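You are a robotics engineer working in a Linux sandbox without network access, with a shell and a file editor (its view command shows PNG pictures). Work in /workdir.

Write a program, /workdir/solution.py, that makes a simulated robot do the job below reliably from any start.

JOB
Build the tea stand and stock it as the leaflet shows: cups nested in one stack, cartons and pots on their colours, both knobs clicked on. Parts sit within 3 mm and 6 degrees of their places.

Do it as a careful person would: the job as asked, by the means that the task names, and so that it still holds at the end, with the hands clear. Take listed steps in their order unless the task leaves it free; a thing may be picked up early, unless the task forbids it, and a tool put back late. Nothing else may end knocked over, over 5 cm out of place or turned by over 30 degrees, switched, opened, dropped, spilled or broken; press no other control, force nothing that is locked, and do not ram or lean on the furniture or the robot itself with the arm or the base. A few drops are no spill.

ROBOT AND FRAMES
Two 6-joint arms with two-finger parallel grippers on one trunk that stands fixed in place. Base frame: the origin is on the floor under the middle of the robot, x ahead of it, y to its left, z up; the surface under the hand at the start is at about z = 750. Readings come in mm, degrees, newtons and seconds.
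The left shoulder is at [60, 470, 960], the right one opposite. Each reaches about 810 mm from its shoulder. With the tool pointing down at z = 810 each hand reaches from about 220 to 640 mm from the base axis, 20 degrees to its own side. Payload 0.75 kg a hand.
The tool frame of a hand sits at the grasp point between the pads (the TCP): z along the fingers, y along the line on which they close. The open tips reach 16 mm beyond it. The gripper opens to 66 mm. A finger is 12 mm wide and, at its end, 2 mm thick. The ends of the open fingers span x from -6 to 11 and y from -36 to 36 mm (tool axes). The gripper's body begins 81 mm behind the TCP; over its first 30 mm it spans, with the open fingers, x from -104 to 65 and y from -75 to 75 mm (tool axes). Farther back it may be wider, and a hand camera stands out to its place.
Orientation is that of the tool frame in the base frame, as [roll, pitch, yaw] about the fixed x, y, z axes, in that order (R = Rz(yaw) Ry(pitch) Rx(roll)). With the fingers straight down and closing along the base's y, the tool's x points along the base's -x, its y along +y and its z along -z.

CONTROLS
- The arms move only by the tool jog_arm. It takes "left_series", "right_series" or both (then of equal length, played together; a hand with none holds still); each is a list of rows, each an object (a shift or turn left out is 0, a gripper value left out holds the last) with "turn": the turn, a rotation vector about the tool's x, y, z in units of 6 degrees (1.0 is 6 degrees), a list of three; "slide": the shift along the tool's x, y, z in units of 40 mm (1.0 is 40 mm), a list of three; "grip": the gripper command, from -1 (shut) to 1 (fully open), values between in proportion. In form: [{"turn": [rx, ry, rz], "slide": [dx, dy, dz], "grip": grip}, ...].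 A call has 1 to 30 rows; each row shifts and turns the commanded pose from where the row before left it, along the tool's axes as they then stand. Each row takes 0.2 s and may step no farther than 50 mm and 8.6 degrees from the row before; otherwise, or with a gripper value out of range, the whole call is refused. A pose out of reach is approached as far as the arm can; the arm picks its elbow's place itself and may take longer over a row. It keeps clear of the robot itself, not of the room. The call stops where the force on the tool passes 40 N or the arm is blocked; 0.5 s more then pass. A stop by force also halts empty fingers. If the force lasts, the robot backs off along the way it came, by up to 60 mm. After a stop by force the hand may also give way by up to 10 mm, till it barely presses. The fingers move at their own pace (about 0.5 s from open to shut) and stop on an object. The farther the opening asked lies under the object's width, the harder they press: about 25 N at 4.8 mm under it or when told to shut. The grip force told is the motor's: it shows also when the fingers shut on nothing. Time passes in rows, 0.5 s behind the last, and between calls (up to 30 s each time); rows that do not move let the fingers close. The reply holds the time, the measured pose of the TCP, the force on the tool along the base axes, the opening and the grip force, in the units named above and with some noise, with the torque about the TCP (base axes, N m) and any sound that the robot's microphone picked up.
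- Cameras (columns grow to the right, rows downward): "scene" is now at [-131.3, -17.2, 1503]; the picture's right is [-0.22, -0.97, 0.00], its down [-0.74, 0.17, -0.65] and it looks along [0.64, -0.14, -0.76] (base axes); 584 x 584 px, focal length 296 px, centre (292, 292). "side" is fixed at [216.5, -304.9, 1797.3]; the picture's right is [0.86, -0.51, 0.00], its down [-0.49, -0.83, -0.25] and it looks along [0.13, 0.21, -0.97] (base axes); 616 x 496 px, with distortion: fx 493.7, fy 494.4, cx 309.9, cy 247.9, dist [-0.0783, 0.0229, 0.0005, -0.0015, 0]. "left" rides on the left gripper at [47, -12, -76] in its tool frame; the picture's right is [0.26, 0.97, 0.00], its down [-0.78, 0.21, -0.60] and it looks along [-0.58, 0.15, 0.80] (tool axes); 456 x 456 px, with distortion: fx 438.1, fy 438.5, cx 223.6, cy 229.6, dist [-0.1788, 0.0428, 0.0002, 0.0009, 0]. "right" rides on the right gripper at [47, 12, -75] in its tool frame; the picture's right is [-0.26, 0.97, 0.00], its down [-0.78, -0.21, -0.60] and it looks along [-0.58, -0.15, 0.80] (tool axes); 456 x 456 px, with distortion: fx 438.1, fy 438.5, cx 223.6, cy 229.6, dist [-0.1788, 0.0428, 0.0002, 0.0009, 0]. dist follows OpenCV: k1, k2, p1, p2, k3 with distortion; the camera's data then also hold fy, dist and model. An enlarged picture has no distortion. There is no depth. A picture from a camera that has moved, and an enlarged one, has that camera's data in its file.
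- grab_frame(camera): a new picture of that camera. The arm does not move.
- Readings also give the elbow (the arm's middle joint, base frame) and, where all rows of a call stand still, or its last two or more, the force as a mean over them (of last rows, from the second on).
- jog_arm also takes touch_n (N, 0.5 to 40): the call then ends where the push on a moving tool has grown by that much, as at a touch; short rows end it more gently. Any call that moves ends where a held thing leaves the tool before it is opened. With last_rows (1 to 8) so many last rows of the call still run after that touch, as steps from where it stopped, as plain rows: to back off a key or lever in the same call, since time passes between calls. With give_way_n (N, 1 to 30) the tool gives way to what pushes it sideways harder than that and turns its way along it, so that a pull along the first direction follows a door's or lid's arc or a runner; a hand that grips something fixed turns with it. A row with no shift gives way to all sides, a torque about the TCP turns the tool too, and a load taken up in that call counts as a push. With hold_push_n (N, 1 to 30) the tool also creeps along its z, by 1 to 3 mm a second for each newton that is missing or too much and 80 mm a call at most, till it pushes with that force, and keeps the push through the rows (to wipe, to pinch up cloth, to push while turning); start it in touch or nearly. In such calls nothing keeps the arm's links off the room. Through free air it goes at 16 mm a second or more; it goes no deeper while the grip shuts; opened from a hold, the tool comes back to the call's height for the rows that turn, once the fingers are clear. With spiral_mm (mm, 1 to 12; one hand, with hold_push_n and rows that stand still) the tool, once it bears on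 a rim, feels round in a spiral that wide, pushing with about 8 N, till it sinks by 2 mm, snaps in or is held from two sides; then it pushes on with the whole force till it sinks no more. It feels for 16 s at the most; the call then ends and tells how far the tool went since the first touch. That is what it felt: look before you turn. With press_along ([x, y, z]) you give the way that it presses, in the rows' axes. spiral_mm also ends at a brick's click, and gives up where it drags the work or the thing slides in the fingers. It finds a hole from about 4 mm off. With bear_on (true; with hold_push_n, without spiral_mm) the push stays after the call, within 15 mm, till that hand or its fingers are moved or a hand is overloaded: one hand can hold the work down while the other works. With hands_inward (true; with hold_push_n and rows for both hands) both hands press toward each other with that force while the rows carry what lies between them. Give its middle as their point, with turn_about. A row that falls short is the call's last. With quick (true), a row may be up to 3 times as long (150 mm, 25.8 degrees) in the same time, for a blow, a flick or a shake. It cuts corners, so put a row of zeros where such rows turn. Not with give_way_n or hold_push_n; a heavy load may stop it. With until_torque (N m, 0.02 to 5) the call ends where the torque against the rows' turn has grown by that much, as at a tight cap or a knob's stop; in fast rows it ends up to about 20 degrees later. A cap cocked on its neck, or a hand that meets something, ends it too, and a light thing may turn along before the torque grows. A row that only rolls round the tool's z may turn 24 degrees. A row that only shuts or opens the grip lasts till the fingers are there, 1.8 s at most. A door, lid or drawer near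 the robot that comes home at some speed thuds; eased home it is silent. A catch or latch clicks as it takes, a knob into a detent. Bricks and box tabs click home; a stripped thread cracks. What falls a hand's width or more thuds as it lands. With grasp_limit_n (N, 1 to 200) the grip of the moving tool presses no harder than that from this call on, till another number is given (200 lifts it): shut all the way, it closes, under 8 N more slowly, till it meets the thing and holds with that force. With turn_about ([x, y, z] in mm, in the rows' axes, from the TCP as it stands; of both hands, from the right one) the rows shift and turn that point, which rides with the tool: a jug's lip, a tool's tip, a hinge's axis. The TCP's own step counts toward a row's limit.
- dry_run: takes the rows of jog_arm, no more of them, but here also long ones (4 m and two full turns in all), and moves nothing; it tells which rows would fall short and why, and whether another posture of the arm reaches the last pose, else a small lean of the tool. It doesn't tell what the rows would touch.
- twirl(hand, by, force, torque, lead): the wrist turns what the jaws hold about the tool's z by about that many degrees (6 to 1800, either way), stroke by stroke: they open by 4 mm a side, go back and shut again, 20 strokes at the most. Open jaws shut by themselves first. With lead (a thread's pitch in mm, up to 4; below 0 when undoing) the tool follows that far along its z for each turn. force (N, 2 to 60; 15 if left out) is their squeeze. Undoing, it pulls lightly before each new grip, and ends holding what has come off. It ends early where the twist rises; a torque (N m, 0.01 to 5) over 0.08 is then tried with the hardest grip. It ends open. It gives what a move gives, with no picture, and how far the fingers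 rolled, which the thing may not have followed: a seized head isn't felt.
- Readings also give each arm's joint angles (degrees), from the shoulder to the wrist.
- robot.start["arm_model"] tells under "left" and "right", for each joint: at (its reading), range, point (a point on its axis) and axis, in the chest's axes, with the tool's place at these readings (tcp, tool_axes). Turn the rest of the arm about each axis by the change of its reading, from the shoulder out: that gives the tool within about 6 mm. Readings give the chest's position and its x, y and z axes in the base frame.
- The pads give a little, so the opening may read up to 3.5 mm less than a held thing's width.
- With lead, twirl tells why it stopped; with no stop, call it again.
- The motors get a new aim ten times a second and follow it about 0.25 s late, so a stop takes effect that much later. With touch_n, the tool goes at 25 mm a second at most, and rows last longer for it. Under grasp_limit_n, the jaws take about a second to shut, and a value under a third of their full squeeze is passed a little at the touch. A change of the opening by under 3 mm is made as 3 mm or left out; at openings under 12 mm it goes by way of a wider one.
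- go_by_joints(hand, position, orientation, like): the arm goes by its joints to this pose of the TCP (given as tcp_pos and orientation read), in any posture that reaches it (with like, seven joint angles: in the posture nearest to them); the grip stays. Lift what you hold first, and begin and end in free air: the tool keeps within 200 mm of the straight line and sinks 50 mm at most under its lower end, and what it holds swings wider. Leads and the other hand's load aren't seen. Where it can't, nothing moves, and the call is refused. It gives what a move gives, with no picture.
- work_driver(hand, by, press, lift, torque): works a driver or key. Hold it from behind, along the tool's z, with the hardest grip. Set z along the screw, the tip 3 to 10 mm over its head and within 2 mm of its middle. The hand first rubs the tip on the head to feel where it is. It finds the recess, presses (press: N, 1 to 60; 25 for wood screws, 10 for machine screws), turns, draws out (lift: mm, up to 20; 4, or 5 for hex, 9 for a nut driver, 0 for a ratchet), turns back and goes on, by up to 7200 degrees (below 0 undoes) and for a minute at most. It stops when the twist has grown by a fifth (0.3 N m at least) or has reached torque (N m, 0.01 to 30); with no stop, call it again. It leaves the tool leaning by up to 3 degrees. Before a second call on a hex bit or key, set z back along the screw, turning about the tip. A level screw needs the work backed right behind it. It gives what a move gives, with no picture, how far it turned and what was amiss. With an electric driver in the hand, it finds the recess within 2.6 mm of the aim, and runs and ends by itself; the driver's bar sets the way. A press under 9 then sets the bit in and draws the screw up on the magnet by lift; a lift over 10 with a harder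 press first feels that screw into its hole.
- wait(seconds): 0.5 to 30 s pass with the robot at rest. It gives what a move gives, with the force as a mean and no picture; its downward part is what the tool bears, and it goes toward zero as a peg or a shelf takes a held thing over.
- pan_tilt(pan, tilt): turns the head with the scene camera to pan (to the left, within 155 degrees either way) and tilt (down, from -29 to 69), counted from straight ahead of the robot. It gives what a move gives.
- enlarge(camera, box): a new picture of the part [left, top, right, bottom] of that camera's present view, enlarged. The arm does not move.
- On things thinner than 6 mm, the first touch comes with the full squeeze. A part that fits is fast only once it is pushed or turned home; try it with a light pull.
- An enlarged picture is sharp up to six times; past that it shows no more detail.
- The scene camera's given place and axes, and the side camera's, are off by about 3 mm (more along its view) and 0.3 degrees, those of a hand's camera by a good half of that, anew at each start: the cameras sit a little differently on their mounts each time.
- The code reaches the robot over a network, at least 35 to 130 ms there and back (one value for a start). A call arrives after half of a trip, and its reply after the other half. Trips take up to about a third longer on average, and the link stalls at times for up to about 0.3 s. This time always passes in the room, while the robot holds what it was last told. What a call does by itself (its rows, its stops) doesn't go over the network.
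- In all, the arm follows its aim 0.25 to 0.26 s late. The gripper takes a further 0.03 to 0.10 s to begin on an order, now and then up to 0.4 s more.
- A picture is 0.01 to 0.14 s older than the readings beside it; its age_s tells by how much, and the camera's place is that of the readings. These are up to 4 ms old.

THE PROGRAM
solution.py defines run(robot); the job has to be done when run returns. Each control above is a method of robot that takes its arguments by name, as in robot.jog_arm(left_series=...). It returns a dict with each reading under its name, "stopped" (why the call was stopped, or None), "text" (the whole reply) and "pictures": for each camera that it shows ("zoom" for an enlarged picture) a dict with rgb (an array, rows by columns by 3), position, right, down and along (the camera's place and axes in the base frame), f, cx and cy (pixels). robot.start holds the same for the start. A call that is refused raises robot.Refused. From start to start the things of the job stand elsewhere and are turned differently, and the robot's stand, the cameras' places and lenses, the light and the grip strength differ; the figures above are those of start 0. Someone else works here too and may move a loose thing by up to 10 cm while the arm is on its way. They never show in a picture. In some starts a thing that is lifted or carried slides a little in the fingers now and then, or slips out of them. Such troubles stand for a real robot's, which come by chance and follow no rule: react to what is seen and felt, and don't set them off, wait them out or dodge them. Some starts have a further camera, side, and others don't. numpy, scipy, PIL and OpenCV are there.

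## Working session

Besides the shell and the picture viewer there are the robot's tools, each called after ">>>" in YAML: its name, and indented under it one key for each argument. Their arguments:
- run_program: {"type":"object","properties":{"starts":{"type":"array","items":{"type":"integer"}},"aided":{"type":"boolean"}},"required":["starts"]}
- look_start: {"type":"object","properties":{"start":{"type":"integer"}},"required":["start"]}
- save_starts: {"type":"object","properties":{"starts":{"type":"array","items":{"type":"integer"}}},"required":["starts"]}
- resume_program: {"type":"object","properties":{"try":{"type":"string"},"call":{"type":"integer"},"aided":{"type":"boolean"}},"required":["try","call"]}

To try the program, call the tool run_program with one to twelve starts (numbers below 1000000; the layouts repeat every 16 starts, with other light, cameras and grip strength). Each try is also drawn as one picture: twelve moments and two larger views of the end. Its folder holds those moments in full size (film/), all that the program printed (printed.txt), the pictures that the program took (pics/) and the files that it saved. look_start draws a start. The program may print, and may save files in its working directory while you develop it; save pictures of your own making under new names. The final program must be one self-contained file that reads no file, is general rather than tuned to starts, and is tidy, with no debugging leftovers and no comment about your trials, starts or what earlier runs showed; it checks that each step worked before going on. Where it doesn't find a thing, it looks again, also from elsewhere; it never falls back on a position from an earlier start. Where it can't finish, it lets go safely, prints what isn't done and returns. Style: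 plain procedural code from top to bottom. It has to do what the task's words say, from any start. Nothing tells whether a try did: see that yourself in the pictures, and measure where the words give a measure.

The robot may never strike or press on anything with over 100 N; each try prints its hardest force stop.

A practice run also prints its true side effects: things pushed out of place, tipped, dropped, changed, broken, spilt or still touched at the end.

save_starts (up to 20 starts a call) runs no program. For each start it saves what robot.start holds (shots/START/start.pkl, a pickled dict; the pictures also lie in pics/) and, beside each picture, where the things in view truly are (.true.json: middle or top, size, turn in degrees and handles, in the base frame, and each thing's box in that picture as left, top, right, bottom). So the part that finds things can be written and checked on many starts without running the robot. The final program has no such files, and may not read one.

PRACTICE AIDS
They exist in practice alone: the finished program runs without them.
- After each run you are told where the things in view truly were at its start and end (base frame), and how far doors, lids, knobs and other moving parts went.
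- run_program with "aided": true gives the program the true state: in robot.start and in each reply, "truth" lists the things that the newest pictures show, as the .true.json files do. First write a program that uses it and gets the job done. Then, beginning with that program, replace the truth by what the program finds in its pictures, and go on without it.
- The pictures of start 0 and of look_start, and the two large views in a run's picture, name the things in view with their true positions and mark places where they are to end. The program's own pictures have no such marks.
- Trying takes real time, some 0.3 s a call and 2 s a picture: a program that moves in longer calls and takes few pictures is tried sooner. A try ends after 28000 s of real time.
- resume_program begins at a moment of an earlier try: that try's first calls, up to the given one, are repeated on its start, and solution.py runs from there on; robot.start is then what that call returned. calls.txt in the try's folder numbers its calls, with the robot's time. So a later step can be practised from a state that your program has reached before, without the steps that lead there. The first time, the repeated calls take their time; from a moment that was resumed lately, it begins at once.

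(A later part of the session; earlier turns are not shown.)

```bash
cd /workdir; cat src/30_vision.py src/40_arm.py
```

```text
# ---------------------------------------------------------------- cameras

def project(picture, X):
    """Pixels of points that are given in the camera's axes."""
    x, y = X[:, 0] / X[:, 2], X[:, 1] / X[:, 2]
    if "dist" in picture:
        k1, k2, p1, p2, k3 = picture["dist"]
        r2 = np.minimum(x * x + y * y, 1.5)
        gain = 1 + r2 * (k1 + r2 * (k2 + r2 * k3))
        x, y = x * gain + 2 * p1 * x * y + p2 * (r2 + 2 * x * x), y * gain + p1 * (r2 + 2 * y * y) + 2 * p2 * x * y
    return np.c_[picture["f"] * x + picture["cx"], picture.get("fy", picture["f"]) * y + picture["cy"]]


def sight(picture, pixels):
    """Unit rays through pixels, in the camera's axes."""
    focal = np.array([picture["f"], picture.get("fy", picture["f"])])
    rays = np.c_[(pixels - (picture["cx"], picture["cy"])) / focal, np.ones(len(pixels))]
    for _ in range(6 if "dist" in picture else 0):
        rays[:, :2] += (pixels - project(picture, rays)) / focal
    return unit(rays)


def stated_pose(picture):
    return pose(picture["position"], nearest_rotation([picture["right"], picture["down"], picture["along"]]))


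def in_picture(picture, pixels, border=0):
    height, width = picture["rgb"].shape[:2]
    return np.all((pixels > border) & (pixels < (width - border, height - border)), axis=-1)


def read_pixels(image, pixels):
    where = np.ascontiguousarray(pixels - 0.5, np.float32)
    return cv2.remap(image, where, None, cv2.INTER_LINEAR, borderMode=cv2.BORDER_REPLICATE)


# ---------------------------------------------------------------- what is believed about poses
# A frame is a dict with a pose "T", given in the frame that it rides "on" or in the world. All estimated frames
# share one covariance, in which each has a slot of six numbers. A thing is a frame with a "shape".

def frame(T, on=None, sigmas=None, **more):
    f = dict(T=np.array(T, float), on=on, slot=None, **more)
    if sigmas is not None:
        size = len(STATE["covariance"])
        STATE["covariance"] = np.pad(STATE["covariance"], (0, 6))
        f.update(slot=np.arange(size, size + 6), gear=np.eye(6), total=np.zeros(6))
        FRAMES.append(f)
        loosen(f, sigmas)
    return f


def loosen(f, sigmas, keep=1.0):
    """Adds doubt to a frame's pose, keeping the given share of its former error."""
    covariance, slot = STATE["covariance"], f["slot"]
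    covariance[slot] *= keep
    covariance[:, slot] *= keep
    covariance[slot, slot] += np.square(sigmas)


def put(f, T, on, sigmas):
    """Starts a frame anew at a pose in the world."""
    f.update(T=inverse(where(on)) @ T, on=on)
    loosen(f, sigmas, keep=0)


def where(f):
    return np.eye(4) if f is None else where(f["on"]) @ f["T"]


def carriers(f):
    """The estimated frames whose poses move this one, by their slots."""
    found = {} if f["on"] is None else carriers(f["on"])
    return found if f["slot"] is None else {**found, f["slot"][0]: f}


def nudge(change):
    for f in FRAMES:
        f["T"] = f["T"] @ step(f["gear"] @ change[f["slot"]])
        f["total"] = f["total"] + change[f["slot"]]


def remember():
    return STATE["covariance"].copy(), [dict(f) for f in FRAMES]


def restore(memory):
    STATE["covariance"] = memory[0].copy()
    for f, saved in zip(FRAMES, memory[1]):
        f.update(saved)


def motion(f, against, P):
    """How points of a frame move against another, in world axes, with the slots that matter."""
    mine, others = carriers(f), carriers(against)
    slots, columns = [], []
    for key in sorted(set(mine) ^ set(others)):
        carrier, sign = (mine[key], 1) if key in mine else (others[key], -1)
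        F = where(carrier)
        spin = np.radians(np.cross(F[:3, :3].T[None], (P - F[:3, 3])[:, None])).transpose(0, 2, 1)
        columns.append(sign * np.concatenate([np.broadcast_to(F[:3, :3], spin.shape), spin], axis=2) @ carrier["gear"])
        slots.append(carrier["slot"])
    return np.concatenate(columns, axis=2), np.concatenate(slots)


def doubt_of(thing, against):
    """The standard error of a thing's corners against another frame."""
    J, slots = motion(thing, against, apply(where(thing), [thing["shape"]["low"], thing["shape"]["high"]]))
    return np.sqrt(np.einsum("nij,jk,nik->", J, STATE["covariance"][np.ix_(slots, slots)], J) / 2)


# ---------------------------------------------------------------- fitting shapes to the edges in pictures
# A view is a picture with the "frame" of its camera and the bodies of the "robot" at that time.
# A group holds the edge points of one thing in one view.

def outline_points(body, eye):
    """Edge points of a body, with the lines along which its round faces turn away from the eye."""
    points, tangents, edges = [body["points"]], [body["tangents"]], [body["edges"]]
    for solid in body["solids"]:
        if solid["cone"] and solid["colour"] is not None:
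            x, y, radius, slope = solid["cone"]
            z = np.arange(-solid["offsets"][0] + 1, solid["offsets"][1] - 0.9, EDGE_STEP)
            cosine = (radius + slope * eye[2]) / max(np.hypot(eye[0] - x, eye[1] - y), 1e-6)
            for side in (-1, 1) if abs(cosine) < 0.95 and len(z) else ():
                a = np.arctan2(eye[1] - y, eye[0] - x) + side * np.arccos(cosine)
                points.append(np.c_[x + (radius + slope * z) * np.cos(a), y + (radius + slope * z) * np.sin(a), z])
                tangents.append(np.tile(unit([slope * np.cos(a), slope * np.sin(a), 1]), (len(z), 1)))
                edges.append(np.full(len(z), ROUND_EDGE + len(edges)))
    return np.vstack(points), np.vstack(tangents), np.concatenate(edges)


def known_things():
    return [t for t in THINGS.values() if t["known"]]


def expected_edges(view, things, spacing=5.0):
    """For each thing, the edge points that this view should show, and the change of colour across each."""
    C, bodies = where(view["frame"]), known_things() + view["robot"]
    found = []
    for thing in things:
        M = inverse(C) @ where(thing)
        points, tangents, edges = outline_points(thing["shape"], inverse(M)[:3, 3])
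        X = apply(M, points)
        X[:, 2] = np.maximum(X[:, 2], 1e-3)
        pixels = project(view, X)
        along = project(view, X + 0.1 * tangents @ M[:3, :3].T) - pixels
        pitch = norm(along, axis=1) * 10 * EDGE_STEP
        run = np.floor(np.cumsum(np.minimum(pitch / spacing, 1)))
        keep = in_picture(view, pixels, 5) & (X[:, 2] > 15) & (np.diff(run, prepend=0) > 0)
        keep &= pitch > 0.25 * EDGE_STEP * view["f"] / X[:, 2]
        if keep.any():
            found.append(dict(view=view, thing=thing, points=points[keep], edges=edges[keep], pixels=pixels[keep],
                              across=unit(along[keep])[:, ::-1] * (1, -1), range=norm(X[keep], axis=1)))
    if not found:
        return []
    pixels, across, reach, edges = (np.concatenate([g[key] for g in found]) for key in ("pixels", "across", "range", "edges"))
    aside = np.maximum(0.4, 0.15 * view["f"] / reach)[:, None] * across
    probes = np.vstack([pixels + k * aside + k * (2.2 * across if abs(k) > 1 else 0) / 2 for k in (-1, 1, -2, 2)])
    depth, owner, colour = cast([(b["shape"], where(b)) for b in bodies], C[:3, 3], sight(view, probes) @ C[:3, :3].T)
    depth, owner, colour = depth.reshape(4, -1), owner.reshape(4, -1), colour.reshape(4, -1, 3)
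    index = np.concatenate([np.full(len(g["points"]), [b is g["thing"] for b in bodies].index(True)) for g in found])
    slack = 1.0 + 3 * norm(aside, axis=1) * reach / view["f"]
    slack = np.where(edges >= ROUND_EDGE, slack + 6, slack)
    real = ((owner[:2] == index) & (abs(depth[:2] - reach) < slack)).any(0) & (depth[:2] > reach - slack - 5).all(0)
    change = colour[1] - colour[0]
    with np.errstate(invalid="ignore"):
        size = norm(change, axis=1)
        real &= (size > 0.25) & (norm(colour[2] - colour[0], axis=1) + norm(colour[3] - colour[1], axis=1) < 0.6 * size)
    start = 0
    for group in found:
        part = slice(start, start + len(group["points"]))
        start = part.stop
        group["change"] = change[part]
        for key in ("points", "edges", "pixels", "across", "range", "change"):
            group[key] = group[key][real[part]]
    return [g for g in found if len(g["points"])]


def locate(group):
    """Sets the pixels of a group's points, and returns how they move with the numbers in its slots."""
    view = group["view"]
    C = where(view["frame"])
    P = apply(where(group["thing"]), group["points"])
    X = (P - C[:3, 3]) @ C[:3, :3]
    group["pixels"] = project(view, X)
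    slope = np.stack([project(view, X + 0.01 * axis) - group["pixels"] for axis in C[:3, :3]], axis=2) * 100
    J, group["slots"] = motion(group["thing"], view["frame"], P)
    return slope @ J


def side_by_side(groups, blocks):
    """One matrix of the groups' blocks, with a column for each slot that any of them has."""
    slots = np.unique(np.concatenate([g["slots"] for g in groups]))
    rows = [np.zeros(block.shape[:-1] + slots.shape) for block in blocks]
    for row, group, block in zip(rows, groups, blocks):
        row[..., np.searchsorted(slots, group["slots"])] = block
    return np.concatenate(rows), slots


def edge_strength(group, pixels, reach, width=1.0):
    """The picture's change of colour of the expected kind, at whole steps of width pixels across each edge point."""
    view, across = group["view"], group["across"]
    if width not in view.setdefault("smooth", {}):
        view["smooth"][width] = cv2.GaussianBlur(view["rgb"].astype(np.float32), (0, 0), 0.7 * width)
    line = pixels[:, None] + width * np.arange(-reach - 1, reach + 2)[None, :, None] * across[:, None]
    along = (across[:, ::-1] * (1, -1))[:, None]
    profile = sum(read_pixels(view["smooth"][width], line + k * along) for k in (-1.5, 0, 1.5)) / 3
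    weights = unit(group["change"]) / (profile.mean(1) + DARK)
    return np.einsum("nsc,nc->ns", profile[:, 2:] - profile[:, :-2], weights) / 2


def find_edges(group, pixels, reach, doubt):
    """For each edge point, how far across it the picture's edge lies, and how clear that edge is (0 to 1)."""
    strength = edge_strength(group, pixels, reach + 1)
    middle, offsets = strength[:, 1:-1], np.arange(-reach, reach + 1)
    peak = (middle >= strength[:, :-2]) & (middle > strength[:, 2:])
    clear = np.clip(middle / (0.03 + 0.08 * norm(group["change"], axis=1))[:, None], 0, 1.5) * peak
    best = (clear * np.exp(-0.5 * (offsets / doubt) ** 2)).argmax(1)
    rows = np.arange(len(best))
    before, at, after = (strength[rows, best + k] for k in range(3))
    fine = np.clip((before - after) / np.minimum(2 * (before - 2 * at + after), -1e-9), -0.5, 0.5)
    return offsets[best] + fine, np.clip((clear[rows, best] - 0.3) / 0.6, 0, 1)


def refine(groups, prior, drift, schedule):
    """Robust least squares on the edges. The drift is the change since the prior. Returns the new covariance."""
    for doubt in schedule:
        blocks, weights, scales = [], [], []
        for group in groups:
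            blocks.append(np.einsum("ni,nij->nj", group["across"], locate(group)))
            miss, clear = find_edges(group, group["pixels"], int(2 * doubt + 1), doubt)
            blur = np.hypot(0.3, group["thing"].get("play", 0.1) * group["view"]["f"] / group["range"])
            crowd = np.bincount(group["edges"])[group["edges"]]
            group.update(miss=miss, good=(clear > 0.3) & (abs(miss) < 0.5 + 2 * blur))
            weights.append(clear / blur ** 2 / (1 + crowd / 5))
            scales.append(np.hypot(0.5 * doubt, blur))
        J, slots = side_by_side(groups, blocks)
        miss, weight, scale = (np.concatenate(a) for a in ([g["miss"] for g in groups], weights, scales))
        stiffness = np.linalg.inv(prior[np.ix_(slots, slots)])
        change = np.zeros(len(slots))
        for _ in range(4):
            w = weight / (1 + ((miss - J @ change) / scale) ** 2) ** 2
            H = (J.T * w) @ J + stiffness
            change = np.linalg.solve(H, J.T @ (w * miss) - stiffness @ drift[slots])
        gain = prior[:, slots] @ stiffness
        total = gain @ (drift[slots] + change)
        nudge(total - drift)
        drift[:] = total
    covariance = prior - gain @ (prior[slots] - np.linalg.solve(H, gain.T))
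    return (covariance + covariance.T) / 2


def search(groups, covariance, drift, rounds=4, count=480):
    """Moves the frames to where the edges agree best, among poses drawn from the covariance, if these differ much."""
    some = slice(None, None, max(1, sum(len(g["points"]) for g in groups) // 260))
    J, slots = side_by_side(groups, [locate(g)[some] for g in groups])
    root = np.linalg.cholesky(covariance[np.ix_(slots, slots)] + 1e-9 * np.eye(len(slots)))
    J = J @ root
    sizes, axes = np.linalg.eigh(np.einsum("nij,nik->jk", J, J) / len(J))
    sizes, axes = np.sqrt(np.maximum(sizes[-6:], 1e-9)), axes[:, -6:]
    if norm(sizes) < 1.5:
        return False
    J = np.split(J @ axes, np.cumsum([len(g["points"][some]) for g in groups])[:-1])
    random = np.random.default_rng(0)
    leaders, jitter = np.zeros((1, 6)), np.ones(6)
    for width in np.geomspace(np.clip(norm(sizes) / 4, 1.5, 7), 1.2, rounds):
        trials = np.repeat(leaders, count // len(leaders), axis=0)
        trials = np.vstack([leaders, trials + random.normal(size=trials.shape) * jitter])
        score = -0.004 * sum(len(slope) for slope in J) * (trials ** 2).sum(1)
        for group, slope in zip(groups, J):
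            moved = group["pixels"][some] + np.einsum("nij,hj->hni", slope, trials)
            gradient = read_pixels(gradients(group["view"], width), moved)
            wanted = (group["across"][some, :, None] * unit(group["change"][some])[:, None]).reshape(-1, 6)
            wanted = wanted / (0.08 + 0.15 * norm(group["change"][some], axis=1, keepdims=True))
            score += np.tanh(np.einsum("hnc,nc->hn", gradient, wanted.astype(np.float32))).sum(1)
        leaders = trials[np.argsort(-score)[:8]]
        jitter = np.minimum(0.6, 0.6 * width / sizes)
    change = covariance[:, slots] @ np.linalg.solve(root.T, axes @ leaders[0])
    nudge(change)
    drift += change
    return True


def gradients(view, width):
    width = round(width * 2) / 2
    if width not in view.setdefault("gradients", {}):
        smooth = cv2.GaussianBlur(np.log(view["rgb"].astype(np.float32) + DARK), (0, 0), width)
        view["gradients"][width] = np.dstack([cv2.Sobel(smooth, -1, *d, scale=width / 8) for d in ((1, 0), (0, 1))])
    return view["gradients"][width]


def fit(views, things):
    """Corrects all frames so that the things' edges lie on the pictures' edges. Well known things come first."""
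    prior = covariance = STATE["covariance"]
    drift = np.zeros(len(prior))
    groups = [g for view in views for g in expected_edges(view, things)]
    steady = [t for t in things if t is THINGS["tray"] or t["slot"] is not None and doubt_of(t, THINGS["tray"]) < 2.5]
    stages = [[g for g in groups if g["view"] is view and any(g["thing"] is t for t in steady)] for view in views]
    stages += [[g for g in groups if g["thing"] is thing] for thing in things if not any(thing is t for t in steady)]
    done = []
    for stage in stages:
        done += stage
        if stage and (search(stage, covariance, drift) or len(done) == len(stage)):
            covariance = refine(done, prior, drift, (2.5, 1.5))
    groups = [g for view in views for g in expected_edges(view, things)]
    if groups:
        STATE["covariance"] = refine(groups, prior, drift, (2.0, 1.3, 1.0, 0.8))
    return groups


def agreement(groups, thing=None, view=None):
    """The share of expected edge points that were found, and their number."""
    good = [g["good"] for g in groups if (thing is None or g["thing"] is thing) and (view is None or g["view"] is view)]
    good = np.concatenate(good + [np.zeros(0, bool)])
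    return good.sum() / max(len(good), 1), int(good.sum())


# ---------------------------------------------------------------- the arms' build
# Joint angles here: heading, lean of the upper arm, bend of the elbow, forearm roll, wrist bend, tool roll.
# The readings are off by what the frames stand, flange (the joints' zeros), tool and camera come to hold.

def set_up_arm(start, hand):
    model = start["arm_model"][hand]
    chest = pose(start["chest position"], nearest_rotation(start["chest axes"]))
    shoulder, elbow, wrist = np.array(model["point"])[[1, 3, 5]]
    tool = chest @ pose(model["tcp"], nearest_rotation(model["tool_axes"]))
    arm = dict(name=hand, side=1 if hand == "left" else -1, shoulder=pose(apply(chest, shoulder)), aim=tool, reading=tool,
               lengths=(norm(elbow - shoulder), norm(wrist - elbow), norm(model["tcp"] - wrist)), held=None, resting=False, free=FREE_SLACK,
               mount=inverse(tool) @ stated_pose(start["pictures"][hand]))
    arm["stand"] = frame(arm["shoulder"], None, (5, 5, 2, 0.4, 0.4, 0.2))
    arm["flange"] = frame(np.eye(4), arm["stand"], (0.8, 0.8, 0.6, 2.2, 2.2, 2.2))
    arm["tool"] = frame(np.eye(4), arm["flange"], TOOL_PLAY)
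    arm["camera"] = frame(arm["mount"], arm["tool"], (1.8, 1.8, 1.8, 0.2, 0.2, 0.2))
    arm["grip"] = frame(np.eye(4), arm["tool"], np.ones(6))
    arm["fingers"] = [frame(np.eye(4), arm["tool"], shape=s, play=0.05) for s in FINGER_SHAPES]
    arm["palm"] = frame(np.eye(4), arm["tool"], shape=palm_shape(arm["side"]))
    arm["limbs"] = [frame(np.eye(4), arm["stand"], shape=s) for s in (UPPER_ARM, FOREARM)]
    ARMS[hand] = arm


def other(arm):
    return ARMS["right" if arm["name"] == "left" else "left"]


def links(arm, q):
    """Poses of upper arm, forearm, wrist housing, wrist and tool about the shoulder; each has its z along the link."""
    upper_length, fore_length, hand_length = arm["lengths"]
    upper = pose(rotation=turn((0, 0, q[0])) @ turn((0, q[1], 0)))
    fore = upper @ pose((0, 0, upper_length), turn((0, q[2], 0)))
    housing = fore @ pose((0, 0, fore_length), turn((0, 0, q[3])))
    wrist = housing @ pose(rotation=turn((0, q[4], 0)))
    return upper, fore, housing, wrist, wrist @ pose((0, 0, hand_length), turn((0, 0, q[5])))


def solve_joints(arm, T):
    """Joint angles, elbow up, that put the tool at poses about the shoulder, or as near as the stretched arm gets."""
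    upper, fore, hand = arm["lengths"]
    x, y, z = np.moveaxis(T[..., :3, 3] - hand * T[..., :3, 2], -1, 0)
    reach, heading = np.sqrt(x * x + y * y + z * z), np.arctan2(y, x)
    bend = np.arccos(np.clip((reach ** 2 - upper ** 2 - fore ** 2) / (2 * upper * fore), -1, 1))
    lean = np.arccos(z / reach) - np.arctan2(fore * np.sin(bend), upper + fore * np.cos(bend))
    along = np.stack([np.sin(lean + bend) * np.cos(heading), np.sin(lean + bend) * np.sin(heading), np.cos(lean + bend)], -1)
    level = np.stack([-np.sin(heading), np.cos(heading), 0 * heading], -1)
    R = np.stack([np.cross(level, along), level, along], -2) @ T[..., :3, :3]
    wrist = np.arctan2(R[..., 1, 2], R[..., 0, 2]), np.arccos(np.clip(R[..., 2, 2], -1, 1)), np.arctan2(R[..., 2, 1], -R[..., 2, 0])
    return np.degrees(np.stack([heading, lean, bend, *wrist], -1))


def joints_for(arm, T):
    return solve_joints(arm, inverse(arm["stand"]["T"]) @ T)


def tool_at(arm, q):
    return arm["stand"]["T"] @ links(arm, q)[-1]


def strain(arm, q):
    """How awkward postures are; infinite beyond the joints' ranges."""
    reading = q - arm["flange"]["total"]
    room = np.minimum(reading - LOW_JOINTS, HIGH_JOINTS - reading)
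    return np.where(room.min(-1) < 0, np.inf, (1 - np.minimum(room / 16, 1)) ** 2 @ (1, 1, 3, 1, 2, 1))


def note_reading(arm, reading):
    """Moves the frames of an arm to a new reading of its tool's pose."""
    moved = difference(arm["reading"], reading)
    keep = np.exp(-norm(moved[:3]) / 250 - norm(moved[3:]) / 50 - 0.005)
    arm["tool"]["T"] = step(keep * difference(np.eye(4), arm["tool"]["T"]))
    loosen(arm["tool"], TOOL_PLAY * np.sqrt(1 - keep ** 2), keep)
    arm["reading"] = reading
    arm["q"] = solve_joints(arm, inverse(arm["shoulder"]) @ reading) + arm["flange"]["total"]
    upper, _, housing, _, tool = links(arm, arm["q"])
    gear = [100 * difference(tool, links(arm, arm["q"] + 0.01 * joint)[-1]) for joint in np.eye(6)]
    arm["flange"].update(T=tool, gear=np.transpose(gear))
    arm["limbs"][0]["T"], arm["limbs"][1]["T"] = upper, housing


def note_reply(reply):
    STATE["reply"] = reply
    for hand, arm in ARMS.items():
        roll, pitch, yaw = reply[hand + "_orientation"]
        note_reading(arm, pose(reply[hand + "_tcp_pos"], turn((0, 0, yaw)) @ turn((0, pitch, 0)) @ turn((roll, 0, 0))))
        arm["opening"] = reply[hand + "_gripper_width"]
        for finger, side in zip(arm["fingers"], (1, -1)):
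            finger["T"] = pose((0, side * arm["opening"] / 2, 0))


def bodies_of(arm):
    return arm["fingers"] + [arm["palm"]] + arm["limbs"]


# ---------------------------------------------------------------- moving

def jog(arm, aims, stride=30.0, **options):
    """Leads the commanded pose through the aims. Returns why it was stopped, or None."""
    rows = []
    for A, B in zip([arm["aim"]] + aims, aims):
        shift, spin = B[:3, 3] - A[:3, 3], difference(A, B)[3:]
        count = max(1, int(np.ceil(max(norm(shift), 4.5 * norm(spin)) / stride)))
        for i in range(count):
            axes = A[:3, :3] @ turn(spin * i / count)
            rows.append({"slide": (shift @ axes / count / 40).tolist(), "turn": (spin / count / 6).tolist()})
    arm["aim"] = aims[-1]
    for first in range(0, len(rows), 30):
        reply = STATE["robot"].jog_arm(**{arm["name"] + "_series": rows[first:first + 30]}, **options)
        note_reply(reply)
        if reply["stopped"]:
            arm["aim"] = arm["reading"]
            return reply["stopped"]
    return None


def aim_for(arm, q):
    return arm["shoulder"] @ links(arm, q - arm["flange"]["total"])[-1]


def move(arm, poses, stride=30.0):
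    """Moves the tool along straight lines through true poses."""
    return jog(arm, [shifted(aim_for(arm, joints_for(arm, T)), SAG * UP) for T in poses], stride)


def corrected_aim(arm, goal):
    """The aim that makes up for the whole way from the tool's true pose to the goal."""
    now, then = (aim_for(arm, joints_for(arm, T)) for T in (where(arm["tool"]), goal))
    return pose(arm["aim"][:3, 3] + then[:3, 3] - now[:3, 3], then[:3, :3] @ now[:3, :3].T @ arm["aim"][:3, :3])


def set_opening(arm, opening, **options):
    rows = [{"grip": float(np.clip(opening / 33 - 1, -1, 1))}]
    note_reply(STATE["robot"].jog_arm(**{arm["name"] + "_series": rows}, **options))
```

```bash
cd /workdir; cat src/45_path.py src/50_look.py
```

```text
# ---------------------------------------------------------------- room to move
# A relief holds the height of all that stands on the table, once for each margin by which that is widened.

def relief(without=None, floor=TABLE_Z):
    heights = np.full(RELIEF_CELLS, floor, np.float32)
    for thing in known_things():
        if thing is without or any(thing is arm["held"] for arm in ARMS.values()):
            continue
        T = where(thing)
        for solid in thing["shape"]["solids"]:
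            corners = apply(T, solid["corners"])
            cells = (corners[:, :2] - RELIEF_CORNER) / RELIEF_PITCH
            low, high = (np.clip(np.round(c), 0, RELIEF_CELLS).astype(int) for c in (cells.min(0) - 1, cells.max(0) + 2))
            if (high <= low).any():
                continue
            inside = np.zeros(high - low, np.uint8)
            cv2.fillConvexPoly(inside, cv2.convexHull(np.round(16 * (cells - low)[:, ::-1]).astype(np.int32)), 1, shift=4)
            x, y = np.ogrid[low[0]:high[0], low[1]:high[1]]
            x, y = x * RELIEF_PITCH + RELIEF_CORNER[0] - T[0, 3], y * RELIEF_PITCH + RELIEF_CORNER[1] - T[1, 3]
            top = np.full(inside.shape, corners[:, 2].max())
            for normal, offset in zip(solid["normals"] @ T[:3, :3].T, solid["offsets"]):
                if normal[2] > 0.3:
                    top = np.minimum(top, T[2, 3] + (offset - normal[0] * x - normal[1] * y) / normal[2])
            patch = heights[low[0]:high[0], low[1]:high[1]]
            np.maximum(patch, top * inside, out=patch, casting="unsafe")
    sizes = [2 * round(margin / RELIEF_PITCH) + 1 for margin in MARGINS]
    return np.dstack([cv2.dilate(heights, cv2.getStructuringElement(cv2.MORPH_ELLIPSE, (size, size))) for size in sizes])


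def height_over(land, points):
    """For each margin, how far the lowest of the points is above the relief."""
    cells = np.clip(((points[:, :2] - RELIEF_CORNER) / RELIEF_PITCH + 0.5).astype(int), 0, np.subtract(RELIEF_CELLS, 1))
    return (points[:, 2:] - land[cells[:, 0], cells[:, 1]]).min(0)


def room(land, points):
    """The gap that the points keep to all things, here and on the way straight up, as far as the largest margin."""
    return np.minimum(height_over(land, points), MARGINS).max()


def finger_points(opening):
    return np.vstack([skin(body) + (0, side * opening / 2, 0) for body, side in zip(FINGER_SHAPES, (1, -1))])


def arm_points(arm, q):
    """Points of the palm and the forearm in a posture."""
    _, _, housing, _, tool = (arm["stand"]["T"] @ link for link in links(arm, q))
    return np.vstack([apply(tool, skin(arm["palm"]["shape"], 7)), apply(housing, skin(FOREARM, 14))])


def carried_points(arm):
    """Points of the fingers and of what they hold, in the tool's axes."""
    held = arm["held"]
    load = [apply(inverse(where(arm["tool"])) @ where(held), skin(held["shape"]))] if held else []
    return np.vstack([finger_points(arm["opening"])] + load)


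def raised(arm, q, height):
    """The posture with the tool that much higher, and drawn toward the shoulder if it would be out of reach."""
    T = shifted(links(arm, q)[-1], height * UP)
    upper, fore, hand = arm["lengths"]
    wrist = T[:3, 3] - hand * T[:3, 2]
    reach_squared = upper ** 2 + fore ** 2 + 2 * upper * fore * np.cos(np.radians(min(q[2], LOW_JOINTS[2] + 6)))
    T[:2, 3] -= wrist[:2] * max(0, 1 - np.sqrt(max(reach_squared - wrist[2] ** 2, 1)) / norm(wrist[:2]))
    return solve_joints(arm, T)


def postures_between(a, b):
    count = int(np.ceil(max(abs(b - a) @ (0.5, 0.5, 0.3, 0.2, 0.2, 0.15), 1)))
    return list(np.linspace(a, b, count + 1)[1:])


def route(arm, goal, land):
    """Three legs of postures, up, across and down, that lead to the goal with the most room."""
    carried, start, found = carried_points(arm), arm["q"], []
    for height, extra in itertools.product((0, 30, 60, 100, 150, 200), (0, 80)):
        level = max(tool_at(arm, q)[2, 3] for q in (start, goal)) + height
        first, last = (raised(arm, q, min(level - tool_at(arm, q)[2, 3], 2 * height)) for q in (start, goal))
        first, last = (q if np.isfinite(strain(arm, q)) else end for q, end in ((first, start), (last, goal)))
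        middle = raised(arm, (first + last) / 2, extra)
        if not np.isfinite(strain(arm, middle)):
            middle = (first + last) / 2
        legs = [postures_between(start, first), postures_between(first, middle) + postures_between(middle, last),
                postures_between(last, goal)]
        gaps = [[height_over(land, np.vstack([arm_points(arm, q), apply(tool_at(arm, q), carried)])) for q in leg[::2]]
                for leg in legs]
        lack = max(SAFE_HEIGHT - min(gap[-1] for gap in gaps[1]), 0) + 10 * max(-min(gap[0] for gap in gaps[0] + gaps[2]), 0)
        found.append((lack, legs))
        if lack == 0:
            break
    return min(found, key=lambda item: item[0])[1]


def travel(arm, goal):
    """Takes the tool over all things to a true pose. Returns whether it got there."""
    q, land = joints_for(arm, goal), relief(floor=STATE["floor"])
    arm["free"] = FREE_SLACK
    for _ in range(3):
        for leg in route(arm, q, land):
            aims = [shifted(aim_for(arm, posture), SAG * UP) for posture in leg]
            if norm(difference(arm["aim"], aims[-1])) > 4 and jog(arm, aims[(len(aims) - 1) % 3::3], 36):
                break
        miss = difference(where(arm["tool"]), goal)
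        if norm(miss[:3]) < 20 and norm(miss[3:]) < 6:
            return True
        arm["aim"] = shifted(arm["reading"], SAG * UP)
    return False


def viewpoint(arm, eye, target):
    """An easy pose of the tool that has its camera at or near the eye, looking at the target."""
    land, found = relief(floor=STATE["floor"]), []
    homeward = unit((arm["stand"]["T"][:3, 3] - eye) * (1, 1, 0))
    for pull, roll in itertools.product(range(0, 250, 40), range(0, 360, 15)):
        position = eye + pull * homeward
        T = tool_pose(position, target - position, (0.1, 1, 0)) @ flat(0, 0, 0, roll) @ inverse(arm["camera"]["T"])
        q = joints_for(arm, T)
        found.append((strain(arm, q) + pull / 100 + (q[3] / 150) ** 2 + (q[5] / 150) ** 2, T, q))
    for cost, T, q in sorted(found, key=lambda item: item[0]):
        points = np.vstack([arm_points(arm, q), apply(T, carried_points(arm))])
        if np.isfinite(cost) and height_over(land, points)[-1] > SAFE_HEIGHT:
            return T
    return None


# ---------------------------------------------------------------- looking

def take(camera, points=None):
    """A view of a camera: the whole picture, or enlarged so that it just shows the given points."""
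    eye, wide = (STATE["scene"] if camera == "scene" else ARMS[camera]["camera"]), STATE["wide"][camera]
    size = np.array(wide["rgb"].shape[1::-1])
    if points is not None:
        X = apply(inverse(where(eye)), points)
        pixels = project(wide, X[X[:, 2] > 20])
    if points is None or not len(pixels) or np.ptp(pixels, axis=0).max() > 0.8 * size.min():
        picture = STATE["robot"].grab_frame(camera=camera)["pictures"][camera]
    else:
        half = max(np.ptp(pixels, axis=0).max() / 2, size.min() / 11.5)
        middle = np.clip((pixels.min(0) + pixels.max(0)) / 2, half, size - half)
        box = np.r_[np.ceil(middle - half), np.floor(middle + half)].astype(int).tolist()
        picture = STATE["robot"].enlarge(camera=camera, box=box)["pictures"]["zoom"]
    if camera == "scene":
        eye["on"]["T"] = stated_pose(picture)
    else:
        note_reading(ARMS[camera], stated_pose(picture) @ inverse(ARMS[camera]["mount"]))
    return dict(picture, frame=eye, camera=camera, robot=[body for arm in ARMS.values() for body in bodies_of(arm)])


def frozen(view):
    """A view that stays of use after the robot has moved on."""
    tray = THINGS["tray"]
    return dict(view, frame=frame(inverse(where(tray)) @ where(view["frame"]), tray),
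                robot=[frame(where(body), shape=body["shape"]) for body in view["robot"]])


def around(T, x, y, z):
    """The corners of a box in the axes of a pose."""
    return apply(T, list(itertools.product(x, y, z)))


def observe(views, things=None):
    """Fits the known things and the arms to views taken together, unless the fit turns out a bad one."""
    things = known_things() if things is None else things
    for thing in things:
        loosen(thing, (0.08, 0.08, 0.03, 0.02, 0.02, 0.03))
    fingers = [finger for view in views if view["camera"] in ARMS and "dist" in view for finger in ARMS[view["camera"]]["fingers"]]
    memory = remember()
    groups = fit(views, things + fingers)
    judged = [g for g in groups if g["thing"]["slot"] is not None]
    bad = [view for view in views if agreement(judged, view=view)[0] < 0.35]
    if bad:
        restore(memory)
        rest = [view for view in views if not any(view is b for b in bad)]
        return observe(rest, things) if rest else []
    return groups


# ---------------------------------------------------------------- finding things anywhere on the table

def likeness(logs, colours):
    """How well log colours fit expected ones, from 0 to 1, whatever the shading."""
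    gap = logs - colours
    shade, slack = gap.mean(-1), 0.09 + 0.35 * colours.std(-1)
    return np.exp(-0.5 * (3 * gap.var(-1) / slack ** 2 + (np.maximum(abs(shade) - 0.3, 0) / 0.3) ** 2))


def explain(view, thing=None):
    """Adds coarse cells to a view: their log colours without the cast, how far known things explain them, and their depth.

    With a thing, only the cells that show this newly found thing are renewed."""
    C, things = where(view["frame"]), known_things()
    if thing is None:
        logs = np.log(cv2.resize(view["rgb"], None, fx=1 / CELL, fy=1 / CELL, interpolation=cv2.INTER_AREA) + np.float32(DARK))
        pixels = (np.mgrid[:logs.shape[0], :logs.shape[1]][::-1].reshape(2, -1).T + 0.5) * CELL
        view["rays"] = sight(view, pixels) @ C[:3, :3].T
    depth, owner, colour = cast([(b["shape"], where(b)) for b in ([thing] if thing else things + view["robot"])], C[:3, 3], view["rays"])
    if thing is None:
        gap = logs.reshape(-1, 3) - colour
        teal = np.isfinite(gap[:, 0]) & (colour @ (-1, 0, 1) > 0.25)
        casts = [np.median(gap[part], axis=0) for part in (teal, np.isfinite(gap[:, 0]) & ~teal) if part.sum() > 100]
        view["logs"] = logs - np.float32(np.mean(casts, axis=0) if casts else 0)
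        robot = (owner >= len(things)).reshape(logs.shape[:2]).astype(np.uint8)
        view["depth"] = np.where(cv2.dilate(robot, np.ones((5, 5))), 0, depth.reshape(robot.shape)).astype(np.float32)
        explained = np.nan_to_num(likeness(view["logs"], colour.reshape(logs.shape)), nan=0.7)
        view["explained"] = cv2.dilate(explained.astype(np.float32), np.ones((2, 2)))
    else:
        nearer = depth.reshape(view["depth"].shape) < view["depth"]
        view["depth"][nearer] = depth[nearer.ravel()]
        view["explained"][nearer] = 1


def evidence(view, body):
    """For each cell, how much it speaks for an unknown thing of this shape's colours (up to 1) or against it."""
    match = np.max([likeness(view["logs"], np.log(np.multiply(c, 0.8) + DARK)) for c in body["colours"]], axis=0)
    return ((0.15 + 0.85 * match) * (1 - view["explained"]) - 0.3 * (1 - match) * view["explained"]).astype(np.float32)


def candidates(thing, views, resting, yaws, pitch=4.0):
    """Poses on the tray's plane at which a thing would fill unexplained patches of its colour, with their scores."""
    xs, ys = np.arange(-520, 520, pitch), np.arange(-250, 220, pitch)
    tray, body = where(THINGS["tray"]), thing["shape"]
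    levels = np.linspace(0, min(apply(resting, body["corners"])[:, 2].max(), body["height"]), 9)[1::2]
    reach = np.arange(-int(body["radius"] / pitch) - 4, int(body["radius"] / pitch) + 5) * pitch
    grid = apply(tray, np.stack(np.meshgrid(xs, ys, levels), -1).reshape(-1, 3))
    total, seen = np.zeros((2, len(ys), len(xs) * len(levels)), np.float32)
    for view in views:
        X = apply(inverse(where(view["frame"])), grid).astype(np.float32)
        X[:, 2] = np.maximum(X[:, 2], 1)
        pixels = project(view, X).reshape(len(ys), -1, 2)
        weight = (read_pixels(view["depth"], pixels / CELL) > norm(X, axis=1).reshape(seen.shape) - 8) & in_picture(view, pixels)
        total += weight * read_pixels(evidence(view, body), pixels / CELL)
        seen += weight
    layers = (total / (seen + 0.5)).reshape(len(ys), len(xs), -1)
    scores = np.zeros((len(yaws), len(ys), len(xs)))
    for (turned, yaw), (layer, z) in itertools.product(enumerate(yaws), enumerate(levels)):
        gap = distance_to(body, flat(0, 0, 0, yaw) @ resting, np.dstack(np.meshgrid(reach, reach, z)).reshape(-1, 3))
        inside, outside = gap < 1, (gap > 5) & (gap < 13)
        for image, area, weight in ((layers[..., layer], inside, 1), (np.maximum(layers[..., layer], 0), outside, -0.7)):
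            kernel = area.reshape(len(reach), -1) / max(area.sum(), 1)
            scores[turned] += weight * cv2.filter2D(image, -1, kernel) / len(levels)
    best, turned = scores.max(0), scores.argmax(0)
    found = []
    for row, column in np.argwhere((best == cv2.dilate(best, np.ones((7, 7)))) & (best > 0.08)):
        x, y = xs[column], ys[row]
        floor = 0 if abs(x) < 372 and -190 < y < 130 else TABLE_Z - TRAY_Z
        found.append((best[row, column], tray @ flat(x, y, floor, yaws[turned[row, column]]) @ resting))
    return sorted(found, key=lambda item: -item[0])


def try_pose(thing, T, sigmas, views):
    """Fits a thing from a guessed pose. Returns the share of its edges that the views then show, and their number."""
    put(thing, T, THINGS["tray"], sigmas)
    thing["known"] = True
    return agreement(fit(views, [thing]), thing)


def find(thing, views):
    """Looks in explained views for a thing that stands anywhere on the table. Returns whether it is known now."""
    thing["known"] = False
    yaws = [0] if thing["shape"]["round"] else np.arange(0, 180, 12)
    memory, best, merit = remember(), None, 0.0
    for score, T in candidates(thing, views, np.eye(4), yaws)[:4]:
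        if score > merit:
            share, count = try_pose(thing, T, (5, 5, 0.5, 0.2, 0.2, 0.2 if thing["shape"]["round"] else 8), views)
            if share > 0.45 and count > 8 and score * share > merit:
                best, merit = remember(), score * share
            restore(memory)
    if best:
        restore(best)
        for view in views:
            explain(view, thing)
    return thing["known"]


# ---------------------------------------------------------------- the first survey

def tray_in(view):
    """The pose of the tray by the outline of its colour, or None."""
    logs = np.log(cv2.GaussianBlur(view["rgb"], (0, 0), 1) + np.float32(DARK))
    teal = (logs[..., 1] - logs[..., 0] > 0.25) & (logs[..., 2] - logs[..., 0] > 0.25) & (abs(logs[..., 2] - logs[..., 1]) < 0.35)
    teal = cv2.morphologyEx(teal.astype(np.uint8), cv2.MORPH_OPEN, np.ones((2, 2)), anchor=(0, 0))
    C = where(view["frame"])
    rays = sight(view, np.argwhere(teal)[:, ::-1] + 1.5) @ C[:3, :3].T
    rays = rays[rays[:, 2] < -0.1]
    points = (C[:2, 3] + rays[:, :2] * ((TRAY_Z + 3 - C[2, 3]) / rays[:, 2:])).astype(np.float32)
    for radius in (520, 450, 420) if len(points) > 200 else ():
        centre = np.percentile(points, (3, 97), axis=0).mean(0)
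        points = points[norm(points - centre, axis=1) < radius]
        middle, (width, depth), angle = cv2.minAreaRect(points)
        if abs(max(width, depth) - 744) < 50 and abs(min(width, depth) - 320) < 50:
            return flat(*middle, TRAY_Z, (angle if width > depth else angle + 90) % 180 - 180) @ pose((0, 30, 0))
    return None


def table_views():
    """Three enlarged views of the scene camera that cover the tray and the table round it."""
    tray = where(THINGS["tray"])
    return [take("scene", around(tray, (x - 150, x + 150), (-270, 160), (0, 60))) for x in (-270, 0, 270)]


def set_up_things():
    tray = THINGS["tray"] = frame(np.eye(4), None, np.ones(6), shape=SHAPES["tray"], kind="tray", name="tray", known=False)
    for name, kind, _ in PARTS:
        THINGS[name] = frame(np.eye(4), tray, np.ones(6), shape=SHAPES[kind], kind=kind, name=name, known=False, done=False)


def find_kit():
    """Finds the tray, and the wooden parts in their holders. Returns the views of the table, if it has."""
    tray, base = THINGS["tray"], THINGS["base"]
    for head in (None, (0, 50), (-25, 50), (25, 50)):
        if head:
            note_reply(STATE["robot"].pan_tilt(pan=head[0], tilt=head[1]))
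        T = tray_in(take("scene"))
        if T is None:
            continue
        put(tray, T, None, (8, 8, 0.1, 0.02, 0.02, 1.2))
        tray["known"] = True
        holders = [THINGS[name] for name, _, home in PARTS if home is not None]
        for name, _, home in PARTS:
            if home is not None:
                put(THINGS[name], T @ home, tray, (0.8, 0.4, 0.1, 0.4, 0.05, 0.15))
                THINGS[name]["known"] = True
        views = table_views()
        if agreement(observe(views, holders))[0] < 0.5:
            continue
        memory, outcomes = remember(), []
        for yaw in (0, 180):
            share, count = try_pose(base, where(tray) @ flat(0, 0, 0, yaw), (15, 8, 0.1, 0.03, 0.03, 2.5), views)
            outcomes.append((share * count, share, remember()))
            restore(memory)
        _, share, memory = max(outcomes, key=lambda outcome: outcome[0])
        restore(memory)
        if share > 0.5:
            return views
    return []
```

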